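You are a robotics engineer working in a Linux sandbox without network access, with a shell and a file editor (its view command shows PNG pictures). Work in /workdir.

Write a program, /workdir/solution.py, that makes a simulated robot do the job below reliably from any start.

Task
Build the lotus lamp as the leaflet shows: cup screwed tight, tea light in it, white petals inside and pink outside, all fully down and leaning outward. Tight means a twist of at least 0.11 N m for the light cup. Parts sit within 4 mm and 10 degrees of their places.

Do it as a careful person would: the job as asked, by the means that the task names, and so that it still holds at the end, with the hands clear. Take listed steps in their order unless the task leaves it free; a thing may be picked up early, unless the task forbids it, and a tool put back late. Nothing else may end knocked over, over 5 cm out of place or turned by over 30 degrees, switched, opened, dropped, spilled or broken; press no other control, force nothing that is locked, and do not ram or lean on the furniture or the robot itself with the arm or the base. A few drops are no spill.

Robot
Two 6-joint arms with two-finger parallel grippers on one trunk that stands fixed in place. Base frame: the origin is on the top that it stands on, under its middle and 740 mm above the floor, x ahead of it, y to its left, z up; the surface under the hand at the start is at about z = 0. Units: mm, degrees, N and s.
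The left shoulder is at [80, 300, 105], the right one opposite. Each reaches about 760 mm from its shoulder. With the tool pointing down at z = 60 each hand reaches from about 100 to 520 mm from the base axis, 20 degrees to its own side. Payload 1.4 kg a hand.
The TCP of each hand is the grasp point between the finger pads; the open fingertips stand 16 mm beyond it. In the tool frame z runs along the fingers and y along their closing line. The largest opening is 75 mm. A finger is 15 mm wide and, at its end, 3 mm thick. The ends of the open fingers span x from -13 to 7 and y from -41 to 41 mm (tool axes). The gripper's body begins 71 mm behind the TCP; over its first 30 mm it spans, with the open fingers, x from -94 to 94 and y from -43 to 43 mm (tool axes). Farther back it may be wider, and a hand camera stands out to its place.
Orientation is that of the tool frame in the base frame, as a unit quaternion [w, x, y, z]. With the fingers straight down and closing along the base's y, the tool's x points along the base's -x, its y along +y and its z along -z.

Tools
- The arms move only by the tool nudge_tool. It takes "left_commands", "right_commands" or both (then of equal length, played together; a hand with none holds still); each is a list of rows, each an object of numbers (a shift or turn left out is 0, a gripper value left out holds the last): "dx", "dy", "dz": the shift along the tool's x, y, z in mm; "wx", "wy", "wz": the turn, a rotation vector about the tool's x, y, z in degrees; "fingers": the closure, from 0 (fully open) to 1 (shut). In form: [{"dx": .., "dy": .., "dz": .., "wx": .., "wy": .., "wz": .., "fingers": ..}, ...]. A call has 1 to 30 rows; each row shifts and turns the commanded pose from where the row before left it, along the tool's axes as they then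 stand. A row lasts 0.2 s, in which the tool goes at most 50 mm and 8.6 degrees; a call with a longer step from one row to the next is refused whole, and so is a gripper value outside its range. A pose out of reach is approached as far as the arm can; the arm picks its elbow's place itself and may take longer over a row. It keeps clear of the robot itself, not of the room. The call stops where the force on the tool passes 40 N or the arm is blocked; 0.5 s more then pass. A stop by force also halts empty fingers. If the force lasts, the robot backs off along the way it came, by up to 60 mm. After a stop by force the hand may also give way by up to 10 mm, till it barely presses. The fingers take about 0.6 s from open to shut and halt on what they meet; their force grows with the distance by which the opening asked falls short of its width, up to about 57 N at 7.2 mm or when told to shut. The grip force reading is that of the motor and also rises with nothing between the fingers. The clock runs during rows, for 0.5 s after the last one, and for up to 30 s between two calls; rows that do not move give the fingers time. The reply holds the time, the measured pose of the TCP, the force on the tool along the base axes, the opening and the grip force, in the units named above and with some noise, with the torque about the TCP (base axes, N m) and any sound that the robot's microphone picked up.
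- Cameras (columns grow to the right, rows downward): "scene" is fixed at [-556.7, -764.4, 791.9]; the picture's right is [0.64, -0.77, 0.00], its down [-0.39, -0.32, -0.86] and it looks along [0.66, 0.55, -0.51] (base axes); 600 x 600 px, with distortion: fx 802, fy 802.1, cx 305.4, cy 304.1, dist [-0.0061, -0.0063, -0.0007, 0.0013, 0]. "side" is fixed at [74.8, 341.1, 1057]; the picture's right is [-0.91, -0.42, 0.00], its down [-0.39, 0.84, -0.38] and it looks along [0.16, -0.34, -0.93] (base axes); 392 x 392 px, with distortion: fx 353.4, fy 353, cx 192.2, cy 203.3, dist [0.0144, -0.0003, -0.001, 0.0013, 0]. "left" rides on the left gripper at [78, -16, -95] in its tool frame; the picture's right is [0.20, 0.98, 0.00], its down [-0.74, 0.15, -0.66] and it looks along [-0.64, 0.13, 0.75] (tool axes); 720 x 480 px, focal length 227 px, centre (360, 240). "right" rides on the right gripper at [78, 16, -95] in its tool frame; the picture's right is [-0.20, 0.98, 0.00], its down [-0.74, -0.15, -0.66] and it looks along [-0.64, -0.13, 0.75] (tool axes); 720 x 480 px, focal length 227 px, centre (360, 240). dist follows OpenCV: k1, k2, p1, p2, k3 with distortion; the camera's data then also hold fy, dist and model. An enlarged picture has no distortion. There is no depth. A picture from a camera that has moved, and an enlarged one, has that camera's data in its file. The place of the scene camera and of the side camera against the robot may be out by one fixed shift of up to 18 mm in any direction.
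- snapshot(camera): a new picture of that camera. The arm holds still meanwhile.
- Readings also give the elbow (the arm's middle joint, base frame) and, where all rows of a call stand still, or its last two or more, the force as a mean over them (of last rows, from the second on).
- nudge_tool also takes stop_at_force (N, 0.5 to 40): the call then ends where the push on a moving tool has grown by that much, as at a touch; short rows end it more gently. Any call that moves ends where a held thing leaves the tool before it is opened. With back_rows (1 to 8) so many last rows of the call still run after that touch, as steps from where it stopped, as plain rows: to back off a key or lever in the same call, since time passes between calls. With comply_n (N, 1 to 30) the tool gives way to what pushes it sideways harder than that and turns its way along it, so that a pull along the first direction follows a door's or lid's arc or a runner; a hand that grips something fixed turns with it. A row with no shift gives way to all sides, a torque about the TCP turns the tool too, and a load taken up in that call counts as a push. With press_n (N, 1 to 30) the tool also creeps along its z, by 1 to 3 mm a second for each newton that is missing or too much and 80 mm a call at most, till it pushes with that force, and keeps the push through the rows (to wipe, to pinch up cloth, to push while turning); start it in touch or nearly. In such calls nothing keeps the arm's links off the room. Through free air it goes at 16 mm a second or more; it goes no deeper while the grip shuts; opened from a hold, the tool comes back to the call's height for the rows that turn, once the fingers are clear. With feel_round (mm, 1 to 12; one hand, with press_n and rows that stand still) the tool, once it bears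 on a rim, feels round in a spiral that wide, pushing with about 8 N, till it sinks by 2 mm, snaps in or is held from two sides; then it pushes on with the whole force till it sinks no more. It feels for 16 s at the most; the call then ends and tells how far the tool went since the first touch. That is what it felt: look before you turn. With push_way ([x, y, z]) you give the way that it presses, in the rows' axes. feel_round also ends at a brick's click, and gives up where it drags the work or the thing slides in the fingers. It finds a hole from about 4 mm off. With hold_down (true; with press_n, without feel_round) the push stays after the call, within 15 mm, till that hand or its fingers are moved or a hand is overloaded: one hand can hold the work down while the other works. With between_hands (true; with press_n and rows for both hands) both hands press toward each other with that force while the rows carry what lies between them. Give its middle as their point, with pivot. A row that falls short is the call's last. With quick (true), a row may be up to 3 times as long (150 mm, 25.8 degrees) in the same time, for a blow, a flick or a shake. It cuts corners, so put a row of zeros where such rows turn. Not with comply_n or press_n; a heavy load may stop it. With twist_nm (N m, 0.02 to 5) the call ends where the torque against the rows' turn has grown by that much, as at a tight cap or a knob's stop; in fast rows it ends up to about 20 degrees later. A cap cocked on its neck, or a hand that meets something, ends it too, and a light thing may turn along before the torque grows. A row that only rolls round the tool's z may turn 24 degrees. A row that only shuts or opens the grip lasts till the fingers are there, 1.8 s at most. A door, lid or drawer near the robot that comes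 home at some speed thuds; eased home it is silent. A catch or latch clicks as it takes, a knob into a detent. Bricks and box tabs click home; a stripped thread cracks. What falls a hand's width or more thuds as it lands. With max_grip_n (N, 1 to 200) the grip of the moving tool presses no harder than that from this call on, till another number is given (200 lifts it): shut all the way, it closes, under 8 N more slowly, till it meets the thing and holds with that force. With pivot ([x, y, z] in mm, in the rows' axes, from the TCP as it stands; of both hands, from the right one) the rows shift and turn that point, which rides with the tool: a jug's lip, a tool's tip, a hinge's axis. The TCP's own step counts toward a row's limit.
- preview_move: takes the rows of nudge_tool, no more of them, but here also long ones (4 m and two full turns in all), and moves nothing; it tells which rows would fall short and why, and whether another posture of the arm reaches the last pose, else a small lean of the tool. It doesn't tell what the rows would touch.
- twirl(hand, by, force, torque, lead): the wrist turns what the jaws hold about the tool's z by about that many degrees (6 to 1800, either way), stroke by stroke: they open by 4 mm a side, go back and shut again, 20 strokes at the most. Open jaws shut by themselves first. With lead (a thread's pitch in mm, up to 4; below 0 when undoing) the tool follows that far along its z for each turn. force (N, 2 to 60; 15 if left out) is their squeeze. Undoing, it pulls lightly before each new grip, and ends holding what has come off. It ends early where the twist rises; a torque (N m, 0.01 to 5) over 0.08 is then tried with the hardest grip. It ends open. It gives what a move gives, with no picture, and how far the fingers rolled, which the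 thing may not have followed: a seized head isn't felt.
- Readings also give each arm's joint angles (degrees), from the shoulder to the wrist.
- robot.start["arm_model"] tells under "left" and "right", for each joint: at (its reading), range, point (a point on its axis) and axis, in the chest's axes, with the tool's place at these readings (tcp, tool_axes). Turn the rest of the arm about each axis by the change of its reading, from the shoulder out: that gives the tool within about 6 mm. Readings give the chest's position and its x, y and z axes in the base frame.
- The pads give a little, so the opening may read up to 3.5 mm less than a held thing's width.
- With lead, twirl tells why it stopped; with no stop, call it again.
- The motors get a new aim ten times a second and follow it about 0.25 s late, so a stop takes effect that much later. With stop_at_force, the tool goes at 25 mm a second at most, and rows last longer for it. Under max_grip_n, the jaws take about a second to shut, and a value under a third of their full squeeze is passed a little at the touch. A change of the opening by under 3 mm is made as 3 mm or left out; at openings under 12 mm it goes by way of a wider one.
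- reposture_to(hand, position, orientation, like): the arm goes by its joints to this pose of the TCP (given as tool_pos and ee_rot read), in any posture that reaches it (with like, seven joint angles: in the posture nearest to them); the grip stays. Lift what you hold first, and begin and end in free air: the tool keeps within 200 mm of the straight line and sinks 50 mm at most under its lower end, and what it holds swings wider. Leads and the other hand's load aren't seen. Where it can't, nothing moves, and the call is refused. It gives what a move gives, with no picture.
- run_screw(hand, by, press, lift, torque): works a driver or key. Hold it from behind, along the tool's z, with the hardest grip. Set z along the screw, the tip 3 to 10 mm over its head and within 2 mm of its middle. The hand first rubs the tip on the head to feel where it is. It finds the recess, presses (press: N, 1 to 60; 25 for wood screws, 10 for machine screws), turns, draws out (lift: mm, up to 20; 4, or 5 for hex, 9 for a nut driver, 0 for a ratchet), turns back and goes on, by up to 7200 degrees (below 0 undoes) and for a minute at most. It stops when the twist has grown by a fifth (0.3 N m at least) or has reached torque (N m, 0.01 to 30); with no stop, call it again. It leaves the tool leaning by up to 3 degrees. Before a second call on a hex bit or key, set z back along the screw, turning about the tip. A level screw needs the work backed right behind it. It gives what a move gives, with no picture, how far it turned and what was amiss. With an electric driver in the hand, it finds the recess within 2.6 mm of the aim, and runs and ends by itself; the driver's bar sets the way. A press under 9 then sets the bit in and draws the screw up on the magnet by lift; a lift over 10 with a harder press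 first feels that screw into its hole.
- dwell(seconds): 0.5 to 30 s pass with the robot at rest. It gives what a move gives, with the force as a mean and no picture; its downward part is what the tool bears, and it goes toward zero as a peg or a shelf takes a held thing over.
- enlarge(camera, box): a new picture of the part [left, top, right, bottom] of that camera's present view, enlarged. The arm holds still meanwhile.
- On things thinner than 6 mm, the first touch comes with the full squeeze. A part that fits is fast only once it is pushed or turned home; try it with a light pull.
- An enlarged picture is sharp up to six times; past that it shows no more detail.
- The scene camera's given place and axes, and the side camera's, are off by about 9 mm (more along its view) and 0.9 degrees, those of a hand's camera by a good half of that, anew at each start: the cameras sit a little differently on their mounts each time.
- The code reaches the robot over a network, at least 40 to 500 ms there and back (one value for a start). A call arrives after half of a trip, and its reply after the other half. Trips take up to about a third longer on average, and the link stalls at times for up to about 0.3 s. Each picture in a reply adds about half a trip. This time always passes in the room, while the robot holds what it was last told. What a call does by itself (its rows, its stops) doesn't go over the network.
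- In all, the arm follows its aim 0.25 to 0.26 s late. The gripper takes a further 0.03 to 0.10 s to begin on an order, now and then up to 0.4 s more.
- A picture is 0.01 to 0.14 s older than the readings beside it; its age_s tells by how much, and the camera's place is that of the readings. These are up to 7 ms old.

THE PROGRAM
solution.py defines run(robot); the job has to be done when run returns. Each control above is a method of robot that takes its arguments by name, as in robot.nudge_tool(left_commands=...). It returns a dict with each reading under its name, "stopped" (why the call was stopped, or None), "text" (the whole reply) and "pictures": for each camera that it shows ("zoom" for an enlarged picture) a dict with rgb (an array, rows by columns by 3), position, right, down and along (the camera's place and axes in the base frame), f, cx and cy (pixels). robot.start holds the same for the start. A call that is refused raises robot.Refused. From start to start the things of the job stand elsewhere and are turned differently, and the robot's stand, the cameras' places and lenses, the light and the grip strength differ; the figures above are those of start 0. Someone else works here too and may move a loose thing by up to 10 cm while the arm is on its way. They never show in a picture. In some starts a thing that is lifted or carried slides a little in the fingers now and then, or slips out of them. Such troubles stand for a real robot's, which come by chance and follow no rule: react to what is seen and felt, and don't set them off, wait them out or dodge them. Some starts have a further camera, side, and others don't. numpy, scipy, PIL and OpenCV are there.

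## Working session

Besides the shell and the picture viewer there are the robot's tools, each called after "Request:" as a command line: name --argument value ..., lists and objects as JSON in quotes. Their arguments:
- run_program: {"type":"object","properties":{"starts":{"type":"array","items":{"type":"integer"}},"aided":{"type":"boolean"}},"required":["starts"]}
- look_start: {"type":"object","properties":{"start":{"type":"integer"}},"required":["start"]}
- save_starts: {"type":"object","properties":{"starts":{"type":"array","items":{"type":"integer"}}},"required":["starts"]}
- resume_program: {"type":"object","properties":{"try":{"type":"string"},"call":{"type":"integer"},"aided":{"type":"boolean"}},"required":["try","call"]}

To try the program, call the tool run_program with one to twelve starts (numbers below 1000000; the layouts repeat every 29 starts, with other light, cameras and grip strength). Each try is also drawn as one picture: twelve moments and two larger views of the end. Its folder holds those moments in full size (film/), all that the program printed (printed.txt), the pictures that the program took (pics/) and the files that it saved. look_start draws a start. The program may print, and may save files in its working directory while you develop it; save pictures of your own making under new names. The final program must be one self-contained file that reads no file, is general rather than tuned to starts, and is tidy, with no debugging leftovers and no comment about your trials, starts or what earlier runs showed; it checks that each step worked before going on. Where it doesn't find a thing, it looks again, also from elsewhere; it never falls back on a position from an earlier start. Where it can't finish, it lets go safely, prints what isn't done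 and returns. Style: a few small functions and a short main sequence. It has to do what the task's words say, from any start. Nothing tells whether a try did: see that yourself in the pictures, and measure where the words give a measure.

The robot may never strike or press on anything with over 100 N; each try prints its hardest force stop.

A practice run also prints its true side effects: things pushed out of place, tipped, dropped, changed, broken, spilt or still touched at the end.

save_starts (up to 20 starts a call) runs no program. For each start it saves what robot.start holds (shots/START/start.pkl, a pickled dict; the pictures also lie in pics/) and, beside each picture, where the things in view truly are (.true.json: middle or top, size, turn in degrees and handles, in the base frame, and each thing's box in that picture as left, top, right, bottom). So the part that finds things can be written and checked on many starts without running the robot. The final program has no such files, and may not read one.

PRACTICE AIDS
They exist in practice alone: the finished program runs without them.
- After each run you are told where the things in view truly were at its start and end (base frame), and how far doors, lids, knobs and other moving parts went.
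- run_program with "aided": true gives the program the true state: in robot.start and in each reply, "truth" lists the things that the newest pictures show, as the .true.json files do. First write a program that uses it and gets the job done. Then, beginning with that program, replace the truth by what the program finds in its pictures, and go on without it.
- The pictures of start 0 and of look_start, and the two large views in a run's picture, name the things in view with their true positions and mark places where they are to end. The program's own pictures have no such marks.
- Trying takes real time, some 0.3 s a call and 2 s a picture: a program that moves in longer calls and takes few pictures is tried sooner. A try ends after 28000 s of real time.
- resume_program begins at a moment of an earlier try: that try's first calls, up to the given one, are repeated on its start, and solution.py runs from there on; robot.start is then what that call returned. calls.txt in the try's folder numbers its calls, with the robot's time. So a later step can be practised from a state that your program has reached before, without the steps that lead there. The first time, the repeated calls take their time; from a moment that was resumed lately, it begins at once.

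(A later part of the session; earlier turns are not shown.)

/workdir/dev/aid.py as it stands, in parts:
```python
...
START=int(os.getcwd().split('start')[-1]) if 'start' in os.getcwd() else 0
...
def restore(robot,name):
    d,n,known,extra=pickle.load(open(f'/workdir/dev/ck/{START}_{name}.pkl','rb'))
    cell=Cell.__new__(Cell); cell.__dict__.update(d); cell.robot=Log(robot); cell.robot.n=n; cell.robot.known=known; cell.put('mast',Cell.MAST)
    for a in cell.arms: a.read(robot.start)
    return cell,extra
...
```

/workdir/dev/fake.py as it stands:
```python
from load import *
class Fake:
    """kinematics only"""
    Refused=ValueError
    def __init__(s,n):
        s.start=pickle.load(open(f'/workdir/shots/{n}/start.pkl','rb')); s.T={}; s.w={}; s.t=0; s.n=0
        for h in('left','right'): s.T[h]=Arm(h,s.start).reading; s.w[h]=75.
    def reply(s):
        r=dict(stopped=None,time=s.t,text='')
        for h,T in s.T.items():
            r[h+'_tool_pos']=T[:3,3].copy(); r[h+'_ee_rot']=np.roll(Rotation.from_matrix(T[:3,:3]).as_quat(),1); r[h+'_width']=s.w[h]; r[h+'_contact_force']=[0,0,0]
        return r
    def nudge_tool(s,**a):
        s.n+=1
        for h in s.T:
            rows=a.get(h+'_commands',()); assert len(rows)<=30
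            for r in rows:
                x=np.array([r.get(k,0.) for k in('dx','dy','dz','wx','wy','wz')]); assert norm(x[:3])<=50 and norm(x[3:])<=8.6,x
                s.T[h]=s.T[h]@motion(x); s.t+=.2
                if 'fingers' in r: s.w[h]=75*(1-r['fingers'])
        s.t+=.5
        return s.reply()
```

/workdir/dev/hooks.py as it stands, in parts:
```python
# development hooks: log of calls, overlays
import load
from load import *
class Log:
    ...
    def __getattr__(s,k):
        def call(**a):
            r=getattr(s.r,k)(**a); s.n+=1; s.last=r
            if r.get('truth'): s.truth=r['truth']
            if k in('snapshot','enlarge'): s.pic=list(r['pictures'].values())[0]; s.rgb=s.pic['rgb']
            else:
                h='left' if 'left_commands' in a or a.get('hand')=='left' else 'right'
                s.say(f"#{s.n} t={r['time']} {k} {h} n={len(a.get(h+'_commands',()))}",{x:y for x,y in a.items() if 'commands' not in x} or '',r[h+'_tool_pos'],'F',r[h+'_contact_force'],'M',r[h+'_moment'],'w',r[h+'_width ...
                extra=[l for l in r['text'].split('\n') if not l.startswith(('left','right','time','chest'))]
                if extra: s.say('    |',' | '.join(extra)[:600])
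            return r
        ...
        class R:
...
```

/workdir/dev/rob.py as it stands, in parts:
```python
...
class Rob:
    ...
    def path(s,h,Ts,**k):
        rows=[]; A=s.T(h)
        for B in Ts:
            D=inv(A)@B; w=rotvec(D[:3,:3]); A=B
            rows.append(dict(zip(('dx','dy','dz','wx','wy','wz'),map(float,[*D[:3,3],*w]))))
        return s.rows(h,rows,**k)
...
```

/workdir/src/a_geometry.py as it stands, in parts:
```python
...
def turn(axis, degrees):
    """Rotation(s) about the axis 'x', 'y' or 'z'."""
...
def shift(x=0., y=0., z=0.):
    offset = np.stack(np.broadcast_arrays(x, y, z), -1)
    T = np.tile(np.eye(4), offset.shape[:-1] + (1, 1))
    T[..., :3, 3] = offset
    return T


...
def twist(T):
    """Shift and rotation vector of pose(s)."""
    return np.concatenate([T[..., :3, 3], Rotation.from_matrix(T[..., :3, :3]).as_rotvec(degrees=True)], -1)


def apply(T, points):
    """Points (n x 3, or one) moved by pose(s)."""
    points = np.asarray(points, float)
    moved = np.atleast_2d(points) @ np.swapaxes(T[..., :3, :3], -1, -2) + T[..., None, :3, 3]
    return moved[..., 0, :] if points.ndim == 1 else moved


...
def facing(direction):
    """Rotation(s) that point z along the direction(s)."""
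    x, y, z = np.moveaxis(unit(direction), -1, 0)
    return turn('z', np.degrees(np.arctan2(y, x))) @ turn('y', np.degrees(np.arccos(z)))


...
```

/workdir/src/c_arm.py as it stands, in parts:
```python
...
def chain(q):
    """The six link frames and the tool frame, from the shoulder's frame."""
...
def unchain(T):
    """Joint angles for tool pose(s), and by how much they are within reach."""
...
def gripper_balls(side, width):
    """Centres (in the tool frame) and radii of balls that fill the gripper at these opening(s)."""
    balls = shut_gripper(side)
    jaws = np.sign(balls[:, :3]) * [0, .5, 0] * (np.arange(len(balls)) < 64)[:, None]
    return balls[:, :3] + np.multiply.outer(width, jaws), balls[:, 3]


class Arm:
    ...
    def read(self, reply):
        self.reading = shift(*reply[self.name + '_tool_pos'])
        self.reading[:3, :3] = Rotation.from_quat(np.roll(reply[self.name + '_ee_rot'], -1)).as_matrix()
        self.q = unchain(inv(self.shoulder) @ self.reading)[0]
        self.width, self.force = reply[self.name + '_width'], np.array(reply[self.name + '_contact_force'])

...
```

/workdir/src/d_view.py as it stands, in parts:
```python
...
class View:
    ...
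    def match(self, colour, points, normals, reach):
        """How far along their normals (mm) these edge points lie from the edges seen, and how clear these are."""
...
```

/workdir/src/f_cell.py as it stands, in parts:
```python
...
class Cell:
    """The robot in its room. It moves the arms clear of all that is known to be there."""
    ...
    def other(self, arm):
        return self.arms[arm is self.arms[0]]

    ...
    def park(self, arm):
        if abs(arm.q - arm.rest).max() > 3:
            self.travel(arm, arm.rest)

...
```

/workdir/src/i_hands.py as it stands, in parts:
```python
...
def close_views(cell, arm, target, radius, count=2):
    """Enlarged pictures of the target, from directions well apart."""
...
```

View /workdir/dev/v.png

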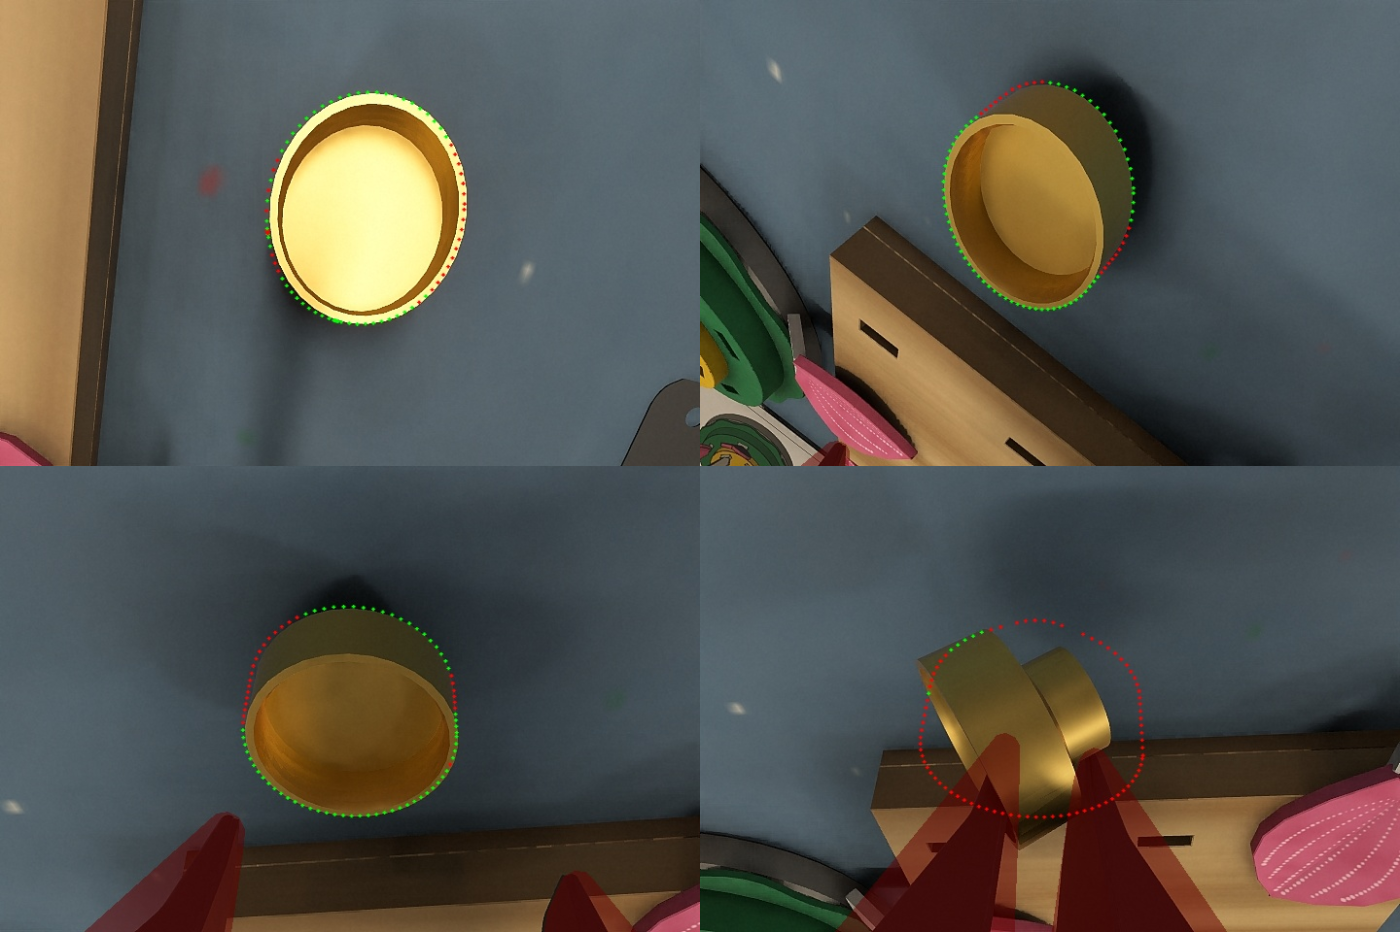

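```bash
cd /workdir; cut -c1-200 runs/011_start0/log.txt | grep -A1 left | grep -v '^--'
```

```text
#2 t=4.0 nudge_tool left n=5  [384.0, 198.8, 187.4] F [3.2, 0.3, 1.7] M [0.09, 0.02, 0.0] w 74.9 0.1 
    lag [ 0.11  1.14 -1.02] [ 0.56 -0.07 -0.16] q [ -0.  19.  75.  82.  33. -14.]
#4 t=6.8 nudge_tool left n=10  [374.7, 42.2, 146.6] F [-4.9, 4.3, -2.9] M [-0.07, 0.06, -0.01] w 74.9 0.0 
    lag [-1.2   0.14  1.05] [-0.42  0.46  0.24] q [-41.  32.  57.  80.  -1.  12.]
#6 t=10.7 nudge_tool left n=15  [318.7, 45.8, 158.3] F [2.5, -2.4, 1.9] M [0.01, 0.06, -0.08] w 74.9 0.0 
    lag [-0.94  0.55 -0.83] [ 0.24  0.63 -0.39] q [ -50.   -5.  107.   54.  -27. -109.]
#8 t=13.9 nudge_tool left n=12  [244.5, 485.9, 233.4] F [1.7, -0.3, -1.1] M [-0.01, -0.02, 0.04] w 74.9 0.0 
    lag [ 0.46  1.86 -0.33] [0.14 0.01 0.36] q [ 45. -25. 105.  60.  -0.  -0.]
#24 t=45.9 nudge_tool left n=14  [362.6, 145.6, 201.5] F [0.2, 0.9, 2.3] M [0.02, 0.03, 0.02] w 74.9 0.1 
    lag [ 0.45  0.73 -0.44] [0.34 0.11 0.25] q [  3.  -8. 140. -20.  67. -79.]
#26 t=49.1 nudge_tool left n=12  [363.7, -20.2, 162.1] F [-4.4, 2.2, -3.4] M [-0.05, 0.0, 0.0] w 74.9 0.1 
    lag [-1.03  0.25  0.93] [-0.26  0.14  0.36] q [-41.  33.  53.  75.  15.   1.]
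#28 t=52.3 nudge_tool left n=12  [370.1, -9.2, 167.6] F [1.6, -5.2, 0.9] M [-0.04, 0.07, 0.01] w 74.9 0.0 
    lag [-1.07 -0.67  0.06] [-0.38  0.23  0.15] q [-62.  35.  61.  72. -46.  16.]
#30 t=56.0 nudge_tool left n=14  [324.9, -65.6, 148.8] F [1.4, -2.3, 1.2] M [-0.02, -0.07, 0.0] w 74.9 0.1 
    lag [0.21 0.52 1.55] [-0.48 -0.23  0.3 ] q [-71.  35.  66.  80. -37. 106.]
#32 t=58.4 nudge_tool left n=8  [371.9, 31.7, 213.4] F [1.2, -1.1, 1.6] M [0.05, 0.04, 0.02] w 74.9 0.2 
    lag [-0.74  1.56 -0.73] [0.11 0.37 0.3 ] q [-43. -10. 113.  32.   8. 110.]
#34 t=65.2 nudge_tool left n=30  [431.2, 64.1, 159.6] F [-6.3, 1.9, -2.5] M [0.09, -0.1, 0.0] w 74.9 0.1 
    lag [-0.66  0.85  0.11] [ 0.2  -0.32 -0.5 ] q [-17.  33.  63.  80.  27. -86.]
#36 t=68.4 nudge_tool left n=12  [243.3, 483.0, 233.7] F [1.1, 0.7, 2.9] M [-0.07, 0.01, -0.01] w 74.9 0.0 
    lag [-0.74 -1.04 -0.03] [-0.37 -0.16  0.14] q [ 45. -25. 105.  60.   0.  -0.]
```

```bash
cd /workdir; python - <<'E'
import re
s=open('dev/hooks.py').read()
s=s.replace("extra=[l for l in r['text'].split('\\n') if not l.startswith(('left','right','time','chest'))]","extra=[l for l in r['text'].split('\\n') if not re.match(r'(left|right)_[a-z_ ]*:|time:|chest',l) and 'joints allow' not in l]")
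s=s.replace("import load\n","import load,re\n")
open('dev/hooks.py','w').write(s)
E
cat > solution.py <<'E'
import sys
sys.path.insert(0,'/workdir/dev')
from aid import *
def run(robot):
    cell,X=restore(robot,'cal'); R=cell.robot; base=X['base']; G=X['G']
    arm=cell.arms[0]; cell.park(cell.other(arm))
    key,part,pose=[t for t in X['things'] if t[1] is CUP][0]
    o=Cell.follow
    def fol(cell,arm,path,**k):
        poses=arm.shoulder@chain(np.array(path))[-1]
        steps = twist(inv(np.concatenate([[arm.aim], poses[:-1]])) @ poses)
        p=robot.preview_move(left_commands=[dict(zip(('dx', 'dy', 'dz', 'wx', 'wy', 'wz'), step)) for step in steps.tolist()])
        print(np.array(path)[-3:].round(1),{k:v for k,v in p.items() if k not in('truth','pictures')})
        r=o(cell,arm,path,**k); print(R.last['text']); return r
    Cell.follow=fol
    views=close_views(cell,arm,apply(pose,part.centre),50,1)
E
```

```text
(no output)
```

Request:
resume_program --try "011_start0" --call 39 --aided true

```text
start 0: the program ran to its end; ended at 80 s after 4 calls; force stops 0; side effects: none; picture: runs/013_start0/film.png
truly, at the start (base frame, mm): lotus base middle [387.0, 7.0, 32.0], turned 94.0 degrees; lotus petal middle [273.0, 288.0, 24.0], turned -112.0 degrees; lotus petal middle [301.0, 412.0, 4.0], turned 36.0 degrees; lotus petal middle [165.0, -50.0, 4.0], turned -142.0 degrees; lotus petal middle [499.0, 151.0, 4.0], turned 177.0 degrees; lotus petal middle [349.0, 134.0, 23.0], turned -2.0 degrees; lotus petal middle [531.0, -272.0, 4.0], turned -66.0 degrees; lotus petal middle [104.0, -152.0, 11.0], turned 57.0 degrees; lotus petal middle [401.0, -358.0, 11.0], turned -80.0 degrees; lotus petal middle [206.0, -285.0, 4.0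], turned 92.0 degrees; lotus petal middle [206.0, -148.0, 11.0], turned -162.0 degrees; battery tea light middle [248.0, 9.0, 23.0], turned -107.0 degrees; light cup middle [195.0, 187.0, 14.0], turned -120.0 degrees; petal rack middle [347.0, 225.0, 14.0], turned -90.0 degrees; petal rack middle [347.0, -225.0, 14.0], turned -90.0 degrees; tail feather middle [407.0, -457.0, 10.0], turned -2.0 degrees
truly, at the end (base frame, mm): lotus base middle [387.0, 7.0, 32.0], turned 94.0 degrees; lotus petal middle [273.0, 288.0, 24.0], turned -112.0 degrees; lotus petal middle [301.0, 412.0, 4.0], turned 36.0 degrees; lotus petal middle [165.0, -50.0, 4.0], turned -142.0 degrees; lotus petal middle [499.0, 151.0, 4.0], turned 177.0 degrees; lotus petal middle [349.0, 134.0, 23.0], turned -2.0 degrees; lotus petal middle [531.0, -272.0, 4.0], turned -66.0 degrees; lotus petal middle [104.0, -152.0, 11.0], turned 57.0 degrees; lotus petal middle [401.0, -358.0, 11.0], turned -80.0 degrees; lotus petal middle [206.0, -285.0, 4.0], turned 92.0 degrees; lotus petal middle [206.0, -148.0, 11.0], turned -162.0 degrees; battery tea light middle [248.0, 9.0, 23.0], turned -107.0 degrees; light cup middle [195.0, 187.0, 14.0], turned -120.0 degrees; petal rack middle [347.0, 225.0, 14.0], turned -90.0 degrees; tail feather middle [262.0, -458.0, 10.0], turned 0.0 degrees; tail feather middle [335.0, -457.0, 10.0], turned 1.0 degrees
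[[ 23.  -27.4 138.2  66.8  13.4 -58.3]
 [ 20.3 -27.7 142.2  67.7  15.  -65.4]
 [ 17.7 -28.  146.2  68.5  16.7 -72.4]] {'stopped': None, 'text': "left hand would fall short: row 10 (row 10: the arm would meet the robot's body; short by 13.0 mm and 4.0 degrees; no clear posture reaches the last pose from here; it does with the tool turned by [-11.0, 10.0, -3.0] degrees about the base axes)", 'left hand would fall short': "row 10 (row 10: the arm would meet the robot's body; short by 13.0 mm and 4.0 degrees; no clear posture reaches the last pose from here; it does with the tool turned by [-11.0, 10.0, -3.0] degrees about the base axes)"}
time: 80.1
left_tool_pos: [191.6, 257.9, 62.9]
left_ee_rot: [-0.088, -0.688, 0.712, -0.107]
left_contact_force: [0.0, -1.1, 0.7]
left_moment: [0.05, 0.03, -0.03]
left_width: 74.9
left_finger_force: 0.0
left_joint angles: [-19.4, -28.0, 0.0, 144.0, 68.2, 74.7, 68.1]
left_elbow: [-37.8, 265.1, 338.0]
left hand out of reach, approached as far as the arm can: row 10 (row 10: the arm would meet the robot's body; short by 15.0 mm and 4.0 degrees)
right_tool_pos: [245.0, -483.8, 232.6]
right_ee_rot: [0.314, 0.356, 0.871, -0.129]
right_contact_force: [1.2, -2.3, 2.2]
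right_moment: [0.02, 0.04, 0.04]
right_width: 74.9
right_finger_force: 0.1
right_joint angles: [-44.8, -24.7, 0.0, 105.0, 60.0, 89.9, -0.3]
right_elbow: [-3.9, -236.2, 345.0]
left joints allow a turn about the tool's z of: [80.0, 0.0]
chest position: [0.0, 0.1, 105.0]
chest axes: [[1.0, 0.0, 0.0], [0.0, 1.0, 0.0], [0.0, 0.0, 1.0]]
```

```bash
cd /workdir; cat > solution.py <<'E'
import sys
sys.path.insert(0,'/workdir/dev')
from aid import *
def rows(arm,path):
    poses=arm.shoulder@chain(np.array(path))[-1]
    steps = twist(inv(np.concatenate([[arm.aim], poses[:-1]])) @ poses)
    return [dict(zip(('dx', 'dy', 'dz', 'wx', 'wy', 'wz'), step)) for step in steps.tolist()]
def run(robot):
    R=Log(robot); cell=Cell(R); out=[]; rng=np.random.default_rng(START)
    arm=cell.arms[0]; cell.park(cell.arms[1])
    S=np.r_[np.linspace(0,.6,7)[1:],np.linspace(.6,1,25)[1:]]
    for mode,count in (('own',260),('mast',120)):
      n=0
      while n<count:
        a=rng.uniform(-110,110); r=rng.uniform(40,190)
        p=np.array([60+r*np.cos(np.radians(a)),300+r*np.sin(np.radians(a)),rng.uniform(15,120) if rng.random()<.7 else rng.uniform(100,300)])
        if mode=='mast': p=np.array([rng.uniform(0,130),rng.uniform(-60,120),rng.uniform(15,300)])
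        T=shift(*p)@facing(rng.normal(size=3)*.5+[0,0,-1])@turn('z',rng.uniform(0,360))
        q,sp=unchain(inv(arm.shoulder)@T)
        if min(sp,(q-LOW).min(),(HIGH-q).min())<2: continue
        path=arm.q+S[:,None]*(q-arm.q)
        try: t=robot.preview_move(left_commands=rows(arm,path))['text']
        except robot.Refused as e: continue
        out.append((mode,path,t)); n+=1
    pickle.dump(out,open('probe.pkl','wb'))
    for o in out[:4]: print(o[2])
E
```

```text
(no output)
```

Request:
run_program --starts '[0]'

```text
start 0: the program ran to its end; ended at 43 s after 381 calls; force stops 0; side effects: none; picture: runs/014_start0/film.png
truly, at the start (base frame, mm): lotus base middle [387.0, 7.0, 32.0], turned 94.0 degrees; lotus petal middle [273.0, 288.0, 24.0], turned -112.0 degrees; lotus petal middle [301.0, 412.0, 4.0], turned 36.0 degrees; lotus petal middle [165.0, -50.0, 4.0], turned -142.0 degrees; lotus petal middle [499.0, 151.0, 4.0], turned 177.0 degrees; lotus petal middle [349.0, 134.0, 23.0], turned -2.0 degrees; lotus petal middle [531.0, -272.0, 4.0], turned -66.0 degrees; lotus petal middle [104.0, -152.0, 11.0], turned 57.0 degrees; lotus petal middle [401.0, -358.0, 11.0], turned -80.0 degrees; lotus petal middle [206.0, -285.0, 4.0], turned 92.0 degrees; lotus petal middle [206.0, -148.0, 11.0], turned -162.0 degrees; battery tea light middle [248.0, 9.0, 23.0], turned -107.0 degrees; light cup middle [195.0, 187.0, 14.0], turned -120.0 degrees; petal rack middle [347.0, 225.0, 14.0], turned -90.0 degrees; petal rack middle [347.0, -225.0, 14.0], turned -90.0 degrees; tail feather middle [407.0, -457.0, 10.0], turned -2.0 degrees
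truly, at the end (base frame, mm): lotus base middle [387.0, 7.0, 32.0], turned 94.0 degrees; lotus petal middle [273.0, 288.0, 24.0], turned -112.0 degrees; lotus petal middle [301.0, 412.0, 4.0], turned 36.0 degrees; lotus petal middle [165.0, -50.0, 4.0], turned -142.0 degrees; lotus petal middle [499.0, 151.0, 4.0], turned 177.0 degrees; lotus petal middle [349.0, 134.0, 23.0], turned -2.0 degrees; lotus petal middle [531.0, -272.0, 4.0], turned -66.0 degrees; lotus petal middle [104.0, -152.0, 11.0], turned 57.0 degrees; lotus petal middle [401.0, -358.0, 11.0], turned -80.0 degrees; lotus petal middle [206.0, -285.0, 4.0], turned 92.0 degrees; lotus petal middle [206.0, -148.0, 11.0], turned -162.0 degrees; battery tea light middle [248.0, 9.0, 23.0], turned -107.0 degrees; light cup middle [195.0, 187.0, 14.0], turned -120.0 degrees; petal rack middle [347.0, 225.0, 14.0], turned -90.0 degrees; tail feather middle [262.0, -458.0, 10.0], turned 0.0 degrees; tail feather middle [335.0, -457.0, 10.0], turned 1.0 degrees
left hand would fall short: row 25, 26, 27, 28, 29, 30 (row 25: the arm would meet the robot's body; short by 6.0 mm and 2.0 degrees; no clear posture reaches the last pose from here; it does with the tool turned by [14.0, 26.0, 3.0] degrees about the base axes)
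left hand would fall short: row 27, 28, 29, 30 (row 27: the arm would meet the robot's body; short by 3.0 mm and 1.0 degrees; no clear posture reaches the last pose from here; it does with the tool turned by [6.0, 13.0, -5.0] degrees about the base axes)
left hand would fall short: row 25, 26, 27, 28, 29, 30 (row 25: the arm would meet the robot's body; short by 6.0 mm and 3.0 degrees; no clear posture reaches the last pose from here)
every row is in reach
```

```bash
cd /workdir; cat > dev/t7.py <<'E'
import sys,re; sys.path.insert(0,'dev')
from load import *
from fake import Fake
cell=Cell(Fake(0)); arm=cell.arms[0]
out=pickle.load(open('runs/014_start0/probe.pkl','rb'))
import collections
print(collections.Counter((m,re.sub(r'[-\d.]+','',(re.search(r'\(row \d+: ([^;]*)',t) or [0,t])[1])) for m,p,t in out))
names=np.empty(104,object)
for k,v in LUMPS.items(): names[v]=k
def balls(q):
    fr=[arm.shoulder@f for f in chain(q)]
    c,r=gripper_balls(1,75.)
    links=[(fr[l],np.array(b,float)) for l,b in LINK_BALLS.items()]
    return np.concatenate([apply(fr[-1],c)]+[apply(T,b[:,:3]) for T,b in links],-2),np.concatenate([r]+[b[:,3] for _,b in links])
rec=[]
for m,p,t in out:
    g=re.search(r'\(row (\d+): the arm would meet',t)
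    if not g and 'every row' not in t: continue
    k=int(g[1])-1 if g else None
    q=p[-1] if k is None else (p[k]+p[k-1])/2
    c,r=balls(q)
    d=cdist(c[:93],c[98:])-r[:93,None]-r[98:]; i,j=np.unravel_index(d.argmin(),d.shape)
    dm=cdist(c[:101],Cell.MAST).min(1)-r[:101]
    rec.append((m,k is not None,d.min(),names[i],98+j,dm.min(),names[dm.argmin()],q,c[i],c[dm.argmin()]))
for m in('own','mast'):
  for hit in(True,False):
    R=[x for x in rec if x[0]==m and x[1]==hit]; print(m,hit,len(R))
    if m=='own':
      for key in sorted({x[3:5] for x in R}): print('  ',key,np.sort([x[2] for x in R if x[3:5]==key]).round(0)[slice(None) if hit else slice(0,6)])
    else:
      for x in sorted(R,key=lambda x:x[5])[:40 if hit else 15]: print('  ',round(x[5]),x[6],x[9].round(0),'own',round(x[2]))
E
python dev/t7.py
```

```text
Counter({('own', "the arm would meet the robot's body"): 136, ('own', 'every row is in reach'): 124, ('mast', "the arm would meet the robot's body"): 62, ('mast', 'every row is in reach'): 58})
own True 136
   ('camera', np.int64(100)) [-20. -17. -14. -13. -11.  -9.  -3.  29.  46.  47.  54.]
   ('camera', np.int64(101)) [-15. -14. -14. -13. -13. -13. -12. -12. -12. -12. -11. -11. -11. -11. -10. -10.  -9.  -9.  -9.  -7.  -6.  -5.  -5.  -4.  -4.   8.  15.  30.  35.]
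   ('camera', np.int64(103)) [-13. -13. -11. -11. -11. -10. -10.  -9.  -9.  -9.  -8.  -5.   4.  18.]
   ('finger', np.int64(103)) [-16. -13. -13. -13. -12. -12. -12. -12. -11. -11. -11. -10. -10.  -9.  -9.  -9.  -8.  -8.  -8.  -8.  -7.  -7.  -6.  -6.  -6.  -6.  -6.  -5.  -5.  -5.  -5.  -5.  -4.  -4.  -4.  -3.  -1.   8.  15.
  20.  31.  56.  73.]
   ('thumb', np.int64(102)) [48. 55.]
   ('thumb', np.int64(103)) [-13. -13. -12. -10.  -9.  -9.  -9.  -7.  -7.  -7.  -7.  -7.  -6.  -6.  -5.  -5.  -5.  -5.  -5.  -5.  -4.  -3.  -2.  -2.  -1.   1.   6.   6.   6.  10.  14.  17.  20.  29.  45.  46.  72.]
own False 124
   ('camera', np.int64(100)) [-10.   1.  11.  14.  16.  17.]
   ('camera', np.int64(101)) [-14. -10. -10.  -7.  -5.  -5.]
   ('camera', np.int64(103)) [-7. -5. -3.  1.  1.  3.]
   ('finger', np.int64(103)) [-10.  -7.  -4.  -4.  -3.  -3.]
   ('thumb', np.int64(102)) [42.]
   ('thumb', np.int64(103)) [-7. -7. -3. -1. -0.  0.]
mast True 62
   -41 wrist [  2.  28. 321.] own 142
   -37 wrist [ 10.  29. 322.] own 113
   -37 wrist [ 29.   7. 301.] own 60
   -36 wrist [ 32.  16. 259.] own 128
   -36 forearm [ 29.  12. 342.] own 150
   -35 wrist [  5. -34. 180.] own 111
   -35 wrist [ 20.  21. 255.] own 112
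   -34 forearm [ 25.   2. 322.] own 151
   -34 forearm [ 22.  13. 277.] own 121
   -34 wrist [ -9.  30. 262.] own 63
   -34 wrist [-16.  27. 292.] own 130
   -33 wrist [ 30.  -7. 312.] own 81
   -32 wrist [  6. -40. 302.] own 133
   -32 wrist [  8.  19. 326.] own 136
   -32 wrist [-35.  -3. 328.] own 148
   -32 wrist [ 17. -29. 281.] own 146
   -31 forearm [ 23.  -1. 335.] own 116
   -31 wrist [ 41.   5. 304.] own 106
   -31 wrist [  3. -21. 311.] own 87
   -28 wrist [ 41.  12. 341.] own 120
   -27 forearm [  2. -19. 313.] own 131
   -26 wrist [ 46.  -1. 311.] own 90
   -22 wrist [ 46. -16. 237.] own 128
   -22 wrist [  3. -12. 309.] own 59
   -20 wrist [ 53.   2. 381.] own 100
   -19 forearm [ 43. -24. 347.] own 153
   -18 camera [  1. -27. 163.] own 153
   -15 forearm [ 53.   8. 334.] own 123
   -14 camera [-20. -31. 177.] own 142
   -12 camera [ 12. -17. 123.] own 126
   -11 finger [ -0.  28. 141.] own 34
   -11 finger [ 17.  27. 180.] own 110
   -11 forearm [ 59.  -5. 339.] own 77
   -11 camera [ 33.   5. 110.] own 153
   -10 palm [ 23. -13. 199.] own 79
   -9 camera [ 19.   5. 126.] own 153
   -8 wrist [ 55. -33. 198.] own 73
   -8 wrist [ 49.  31. 259.] own 153
   -7 finger [43. 28. 62.] own 133
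   -7 finger [46. -6. 66.] own 116
mast False 58
   -37 forearm [ 29.   3. 420.] own 111
   -34 wrist [ 24.  30. 376.] own 94
   -32 wrist [-24.  -0. 368.] own 153
   -26 forearm [ 41.  -9. 299.] own 102
   -18 forearm [ 49.  -6. 310.] own 153
   -16 forearm [ 52.  -9. 313.] own 153
   -12 camera [ 35.  17. 184.] own 153
   -12 camera [ 21.  -8. 135.] own 107
   -11 camera [  6.  32. 269.] own 153
   -9 finger [ 14.  30. 321.] own 153
   -7 finger [ 26.  18. 306.] own 94
   -6 camera [ 14.  27. 362.] own 153
   -6 thumb [ 23.  22. 198.] own 77
   -6 palm [ 27.  27. 252.] own 129
   -5 finger [-21.  23. 284.] own 152
```

```bash
cd /workdir; cat >> dev/t7.py <<'E'
print('----')
for x in sorted([x for x in rec if x[1] and x[2]>-2 and x[5]>0],key=lambda x:x[2])+[(0,0,0,0,0,0,0,np.array([19.5,-28,144,68,16,-68]))]:
    q=x[7]; c,r=balls(q); i=(c[:,2]-r)[:93].argmin()
    d=cdist(c[:90],c[93:98])-r[:90,None]-r[93:98]
    d2=cdist(c[:93],c[98:])-r[:93,None]-r[98:]
    print(round(x[2]),x[3],q.round(0),'low',names[i],(c[i]-[60,300,0]).round(0),'fore',d.min().round(0),'own',d2.min().round(0),np.unravel_index(d2.argmin(),d2.shape),'mast',round(x[5]))
E
python dev/t7.py | sed -n '/----/,$p' | sed 's/np.int64//g'
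```

```text
----
-2 thumb [-30. -24. 139.  74.   8. -75.] low finger [  91. -141.   51.] fore 15.0 own -2.0 ((49), (5)) mast 104
-2 thumb [ 98.   2. 128.  84.   4. -26.] low finger [ 52. 110.  61.] fore 10.0 own -2.0 ((5), (5)) mast 251
-1 finger [-19. -10. 132.  80.   4.  44.] low thumb [128.   4.  49.] fore 12.0 own -1.0 ((20), (5)) mast 201
-1 thumb [-55. -23. 147.  61.  22. -95.] low finger [  20. -204.   31.] fore 22.0 own -1.0 ((55), (5)) mast 37
1 thumb [  64.  -13.  134.   83.  -13. -111.] low finger [ 55. 137.  31.] fore 10.0 own 1.0 ((47), (5)) mast 185
4 camera [-21.  -7. 137.  58. -33.  10.] low finger [149.  21.  22.] fore 23.0 own 4.0 ((84), (5)) mast 223
6 thumb [ 61. -29. 142.  65. -29. -82.] low finger [ 52. 179.  38.] fore 20.0 own 6.0 ((63), (5)) mast 121
6 thumb [-28.   1. 141.  83. -47. -86.] low finger [120.  48.  23.] fore 10.0 own 6.0 ((63), (5)) mast 185
6 thumb [ 91. -34. 139.  68.  -4. -80.] low thumb [ 25. 106.  57.] fore 18.0 own 6.0 ((63), (5)) mast 99
8 finger [-84. -31. 141.  66.   7.  93.] low finger [  40. -110.   42.] fore 19.0 own 8.0 ((58), (5)) mast 55
10 thumb [-40. -17. 135.  73.   6. -64.] low finger [  72. -156.   48.] fore 16.0 own 10.0 ((53), (5)) mast 89
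14 thumb [ 51. -57. 160.  48. -18. -87.] low thumb [ 79. 115.   3.] fore 27.0 own 14.0 ((61), (5)) mast 75
15 finger [ 73. -26. 146.  58. -11.  75.] low finger [-29. 123.  26.] fore 24.0 own 15.0 ((60), (5)) mast 125
15 camera [-86.  -4. 134.  66. -16.  24.] low finger [  38. -105.   30.] fore 20.0 own 15.0 ((84), (3)) mast 15
17 thumb [-81. -22. 137.  66. -11. -51.] low finger [  -2. -164.   37.] fore 19.0 own 17.0 ((63), (5)) mast 48
18 camera [ 46. -10. 134.  70. -13. -27.] low finger [100.  85.  28.] fore 18.0 own 18.0 ((84), (5)) mast 202
20 finger [-57. -25. 146.  59.  38.  91.] low finger [   2. -134.   24.] fore 23.0 own 20.0 ((62), (5)) mast 74
20 thumb [ 68. -34. 156.  47.  17. -68.] low thumb [111.  73.   1.] fore 28.0 own 20.0 ((63), (5)) mast 99
29 camera [-61.  16. 121.  85. -10. -22.] low finger [  94. -205.   44.] fore 10.0 own 29.0 ((84), (2)) mast 109
29 thumb [ 77.  21. 141.  62.  34. -51.] low finger [105. 170. -25.] fore 22.0 own 29.0 ((63), (5)) mast 298
30 camera [-85.  11. 124.  72.  -1. -12.] low finger [ -30. -145.   20.] fore 17.0 own 30.0 ((84), (3)) mast 5
31 finger [-78.  31. 131.  73. -24.  45.] low thumb [  90. -174.  -34.] fore 16.0 own 31.0 ((62), (5)) mast 35
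35 camera [ 69.   5. 127.  73.  -7. -24.] low finger [ 78. 116.  23.] fore 16.0 own 35.0 ((84), (3)) mast 263
46 thumb [ 87.  15. 125.  76.   2. -66.] low finger [ 70. 156.  -4.] fore 15.0 own 46.0 ((53), (5)) mast 284
48 thumb [-84.  29. 120.  79. -11. -43.] low finger [  33. -233.  -12.] fore 13.0 own 48.0 ((5), (4)) mast 8
55 thumb [108.  27. 123.  76.  19. -29.] low finger [-17. 249.   2.] fore 14.0 own 55.0 ((5), (4)) mast 301
92 camera [-73.  37.  83.  83.  16. -12.] low thumb [  63. -272.   28.] fore 11.0 own 92.0 ((84), (0)) mast 14
102 camera [-76.  26.  99.  67.  10.  -7.] low thumb [  68. -263.   10.] fore 19.0 own 102.0 ((84), (2)) mast 6
138 camera [-78.  25.  98.  54.  19.  14.] low thumb [  61. -341.   -1.] fore 25.0 own 138.0 ((84), (2)) mast 11
141 thumb [-80.   7.  97.  81. -11. -79.] low finger [  35. -314.  106.] fore 12.0 own 141.0 ((63), (2)) mast 1
142 thumb [-72.   3. 128.  39.  17. -55.] low thumb [  15. -254.    5.] fore 31.0 own 142.0 ((63), (5)) mast 3
149 wrist [-88.  32. 125.  -2. -59.  68.] low finger [  75. -349.  -48.] fore 38.0 own 149.0 ((90), (1)) mast 1
153 wrist [-80.  19.  90.  76. -11. -59.] low finger [  30. -340.   68.] fore 14.0 own 153.0 ((90), (0)) mast 1
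153 wrist [-84.  12.  87.  80. -21. -69.] low finger [  46. -346.  123.] fore 12.0 own 153.0 ((90), (0)) mast 2
153 wrist [-76.  13. 113.  46.  13. -88.] low thumb [  -5. -312.   21.] fore 28.0 own 153.0 ((90), (0)) mast 5
0 0 [ 20. -28. 144.  68.  16. -68.] low thumb [ 93. -44.  49.] fore 19.0 own -7.0 ((61), (5)) mast 0
```

```bash
cd /workdir; python - <<'E'
import sys,json; sys.path.insert(0,'dev')
from load import *
st=pickle.load(open('shots/0/start.pkl','rb')); p=st['pictures']['scene']
for u,v in ((266,490),(312,475),(413,537),(368,563)):
    d=np.array(p['along'])+np.array(p['right'])*(u-p['cx'])/p['f']+np.array(p['down'])*(v-p['cy'])/p['f']; c=np.array(p['position'])
    print(c-d*c[2]/d[2])
E
sed -i 's/rec.append((m,k is not None/if k is not None and k<7: continue\n    rec.append((m,k is not None/' dev/t7.py;  python dev/t7.py | sed -n '/----/,$p' | sed 's/np.int64//g'
```

```text
[  46.79 -195.39    0.  ]
[ 110.86 -225.77   -0.  ]
[ 104.27 -400.25    0.  ]
[  32.17 -380.23    0.  ]
----
-2 thumb [-30. -24. 139.  74.   8. -75.] low finger [  91. -141.   51.] fore 15.0 own -2.0 ((49), (5)) mast 104
-2 thumb [ 98.   2. 128.  84.   4. -26.] low finger [ 52. 110.  61.] fore 10.0 own -2.0 ((5), (5)) mast 251
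-1 finger [-19. -10. 132.  80.   4.  44.] low thumb [128.   4.  49.] fore 12.0 own -1.0 ((20), (5)) mast 201
-1 thumb [-55. -23. 147.  61.  22. -95.] low finger [  20. -204.   31.] fore 22.0 own -1.0 ((55), (5)) mast 37
1 thumb [  64.  -13.  134.   83.  -13. -111.] low finger [ 55. 137.  31.] fore 10.0 own 1.0 ((47), (5)) mast 185
4 camera [-21.  -7. 137.  58. -33.  10.] low finger [149.  21.  22.] fore 23.0 own 4.0 ((84), (5)) mast 223
6 thumb [ 61. -29. 142.  65. -29. -82.] low finger [ 52. 179.  38.] fore 20.0 own 6.0 ((63), (5)) mast 121
6 thumb [-28.   1. 141.  83. -47. -86.] low finger [120.  48.  23.] fore 10.0 own 6.0 ((63), (5)) mast 185
6 thumb [ 91. -34. 139.  68.  -4. -80.] low thumb [ 25. 106.  57.] fore 18.0 own 6.0 ((63), (5)) mast 99
8 finger [-84. -31. 141.  66.   7.  93.] low finger [  40. -110.   42.] fore 19.0 own 8.0 ((58), (5)) mast 55
10 thumb [-40. -17. 135.  73.   6. -64.] low finger [  72. -156.   48.] fore 16.0 own 10.0 ((53), (5)) mast 89
14 thumb [ 51. -57. 160.  48. -18. -87.] low thumb [ 79. 115.   3.] fore 27.0 own 14.0 ((61), (5)) mast 75
15 finger [ 73. -26. 146.  58. -11.  75.] low finger [-29. 123.  26.] fore 24.0 own 15.0 ((60), (5)) mast 125
15 camera [-86.  -4. 134.  66. -16.  24.] low finger [  38. -105.   30.] fore 20.0 own 15.0 ((84), (3)) mast 15
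17 thumb [-81. -22. 137.  66. -11. -51.] low finger [  -2. -164.   37.] fore 19.0 own 17.0 ((63), (5)) mast 48
18 camera [ 46. -10. 134.  70. -13. -27.] low finger [100.  85.  28.] fore 18.0 own 18.0 ((84), (5)) mast 202
20 finger [-57. -25. 146.  59.  38.  91.] low finger [   2. -134.   24.] fore 23.0 own 20.0 ((62), (5)) mast 74
20 thumb [ 68. -34. 156.  47.  17. -68.] low thumb [111.  73.   1.] fore 28.0 own 20.0 ((63), (5)) mast 99
29 camera [-61.  16. 121.  85. -10. -22.] low finger [  94. -205.   44.] fore 10.0 own 29.0 ((84), (2)) mast 109
29 thumb [ 77.  21. 141.  62.  34. -51.] low finger [105. 170. -25.] fore 22.0 own 29.0 ((63), (5)) mast 298
30 camera [-85.  11. 124.  72.  -1. -12.] low finger [ -30. -145.   20.] fore 17.0 own 30.0 ((84), (3)) mast 5
31 finger [-78.  31. 131.  73. -24.  45.] low thumb [  90. -174.  -34.] fore 16.0 own 31.0 ((62), (5)) mast 35
35 camera [ 69.   5. 127.  73.  -7. -24.] low finger [ 78. 116.  23.] fore 16.0 own 35.0 ((84), (3)) mast 263
46 thumb [ 87.  15. 125.  76.   2. -66.] low finger [ 70. 156.  -4.] fore 15.0 own 46.0 ((53), (5)) mast 284
48 thumb [-84.  29. 120.  79. -11. -43.] low finger [  33. -233.  -12.] fore 13.0 own 48.0 ((5), (4)) mast 8
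55 thumb [108.  27. 123.  76.  19. -29.] low finger [-17. 249.   2.] fore 14.0 own 55.0 ((5), (4)) mast 301
92 camera [-73.  37.  83.  83.  16. -12.] low thumb [  63. -272.   28.] fore 11.0 own 92.0 ((84), (0)) mast 14
102 camera [-76.  26.  99.  67.  10.  -7.] low thumb [  68. -263.   10.] fore 19.0 own 102.0 ((84), (2)) mast 6
138 camera [-78.  25.  98.  54.  19.  14.] low thumb [  61. -341.   -1.] fore 25.0 own 138.0 ((84), (2)) mast 11
141 thumb [-80.   7.  97.  81. -11. -79.] low finger [  35. -314.  106.] fore 12.0 own 141.0 ((63), (2)) mast 1
142 thumb [-72.   3. 128.  39.  17. -55.] low thumb [  15. -254.    5.] fore 31.0 own 142.0 ((63), (5)) mast 3
149 wrist [-88.  32. 125.  -2. -59.  68.] low finger [  75. -349.  -48.] fore 38.0 own 149.0 ((90), (1)) mast 1
153 wrist [-80.  19.  90.  76. -11. -59.] low finger [  30. -340.   68.] fore 14.0 own 153.0 ((90), (0)) mast 1
153 wrist [-84.  12.  87.  80. -21. -69.] low finger [  46. -346.  123.] fore 12.0 own 153.0 ((90), (0)) mast 2
153 wrist [-76.  13. 113.  46.  13. -88.] low thumb [  -5. -312.   21.] fore 28.0 own 153.0 ((90), (0)) mast 5
0 0 [ 20. -28. 144.  68.  16. -68.] low thumb [ 93. -44.  49.] fore 19.0 own -7.0 ((61), (5)) mast 0
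```

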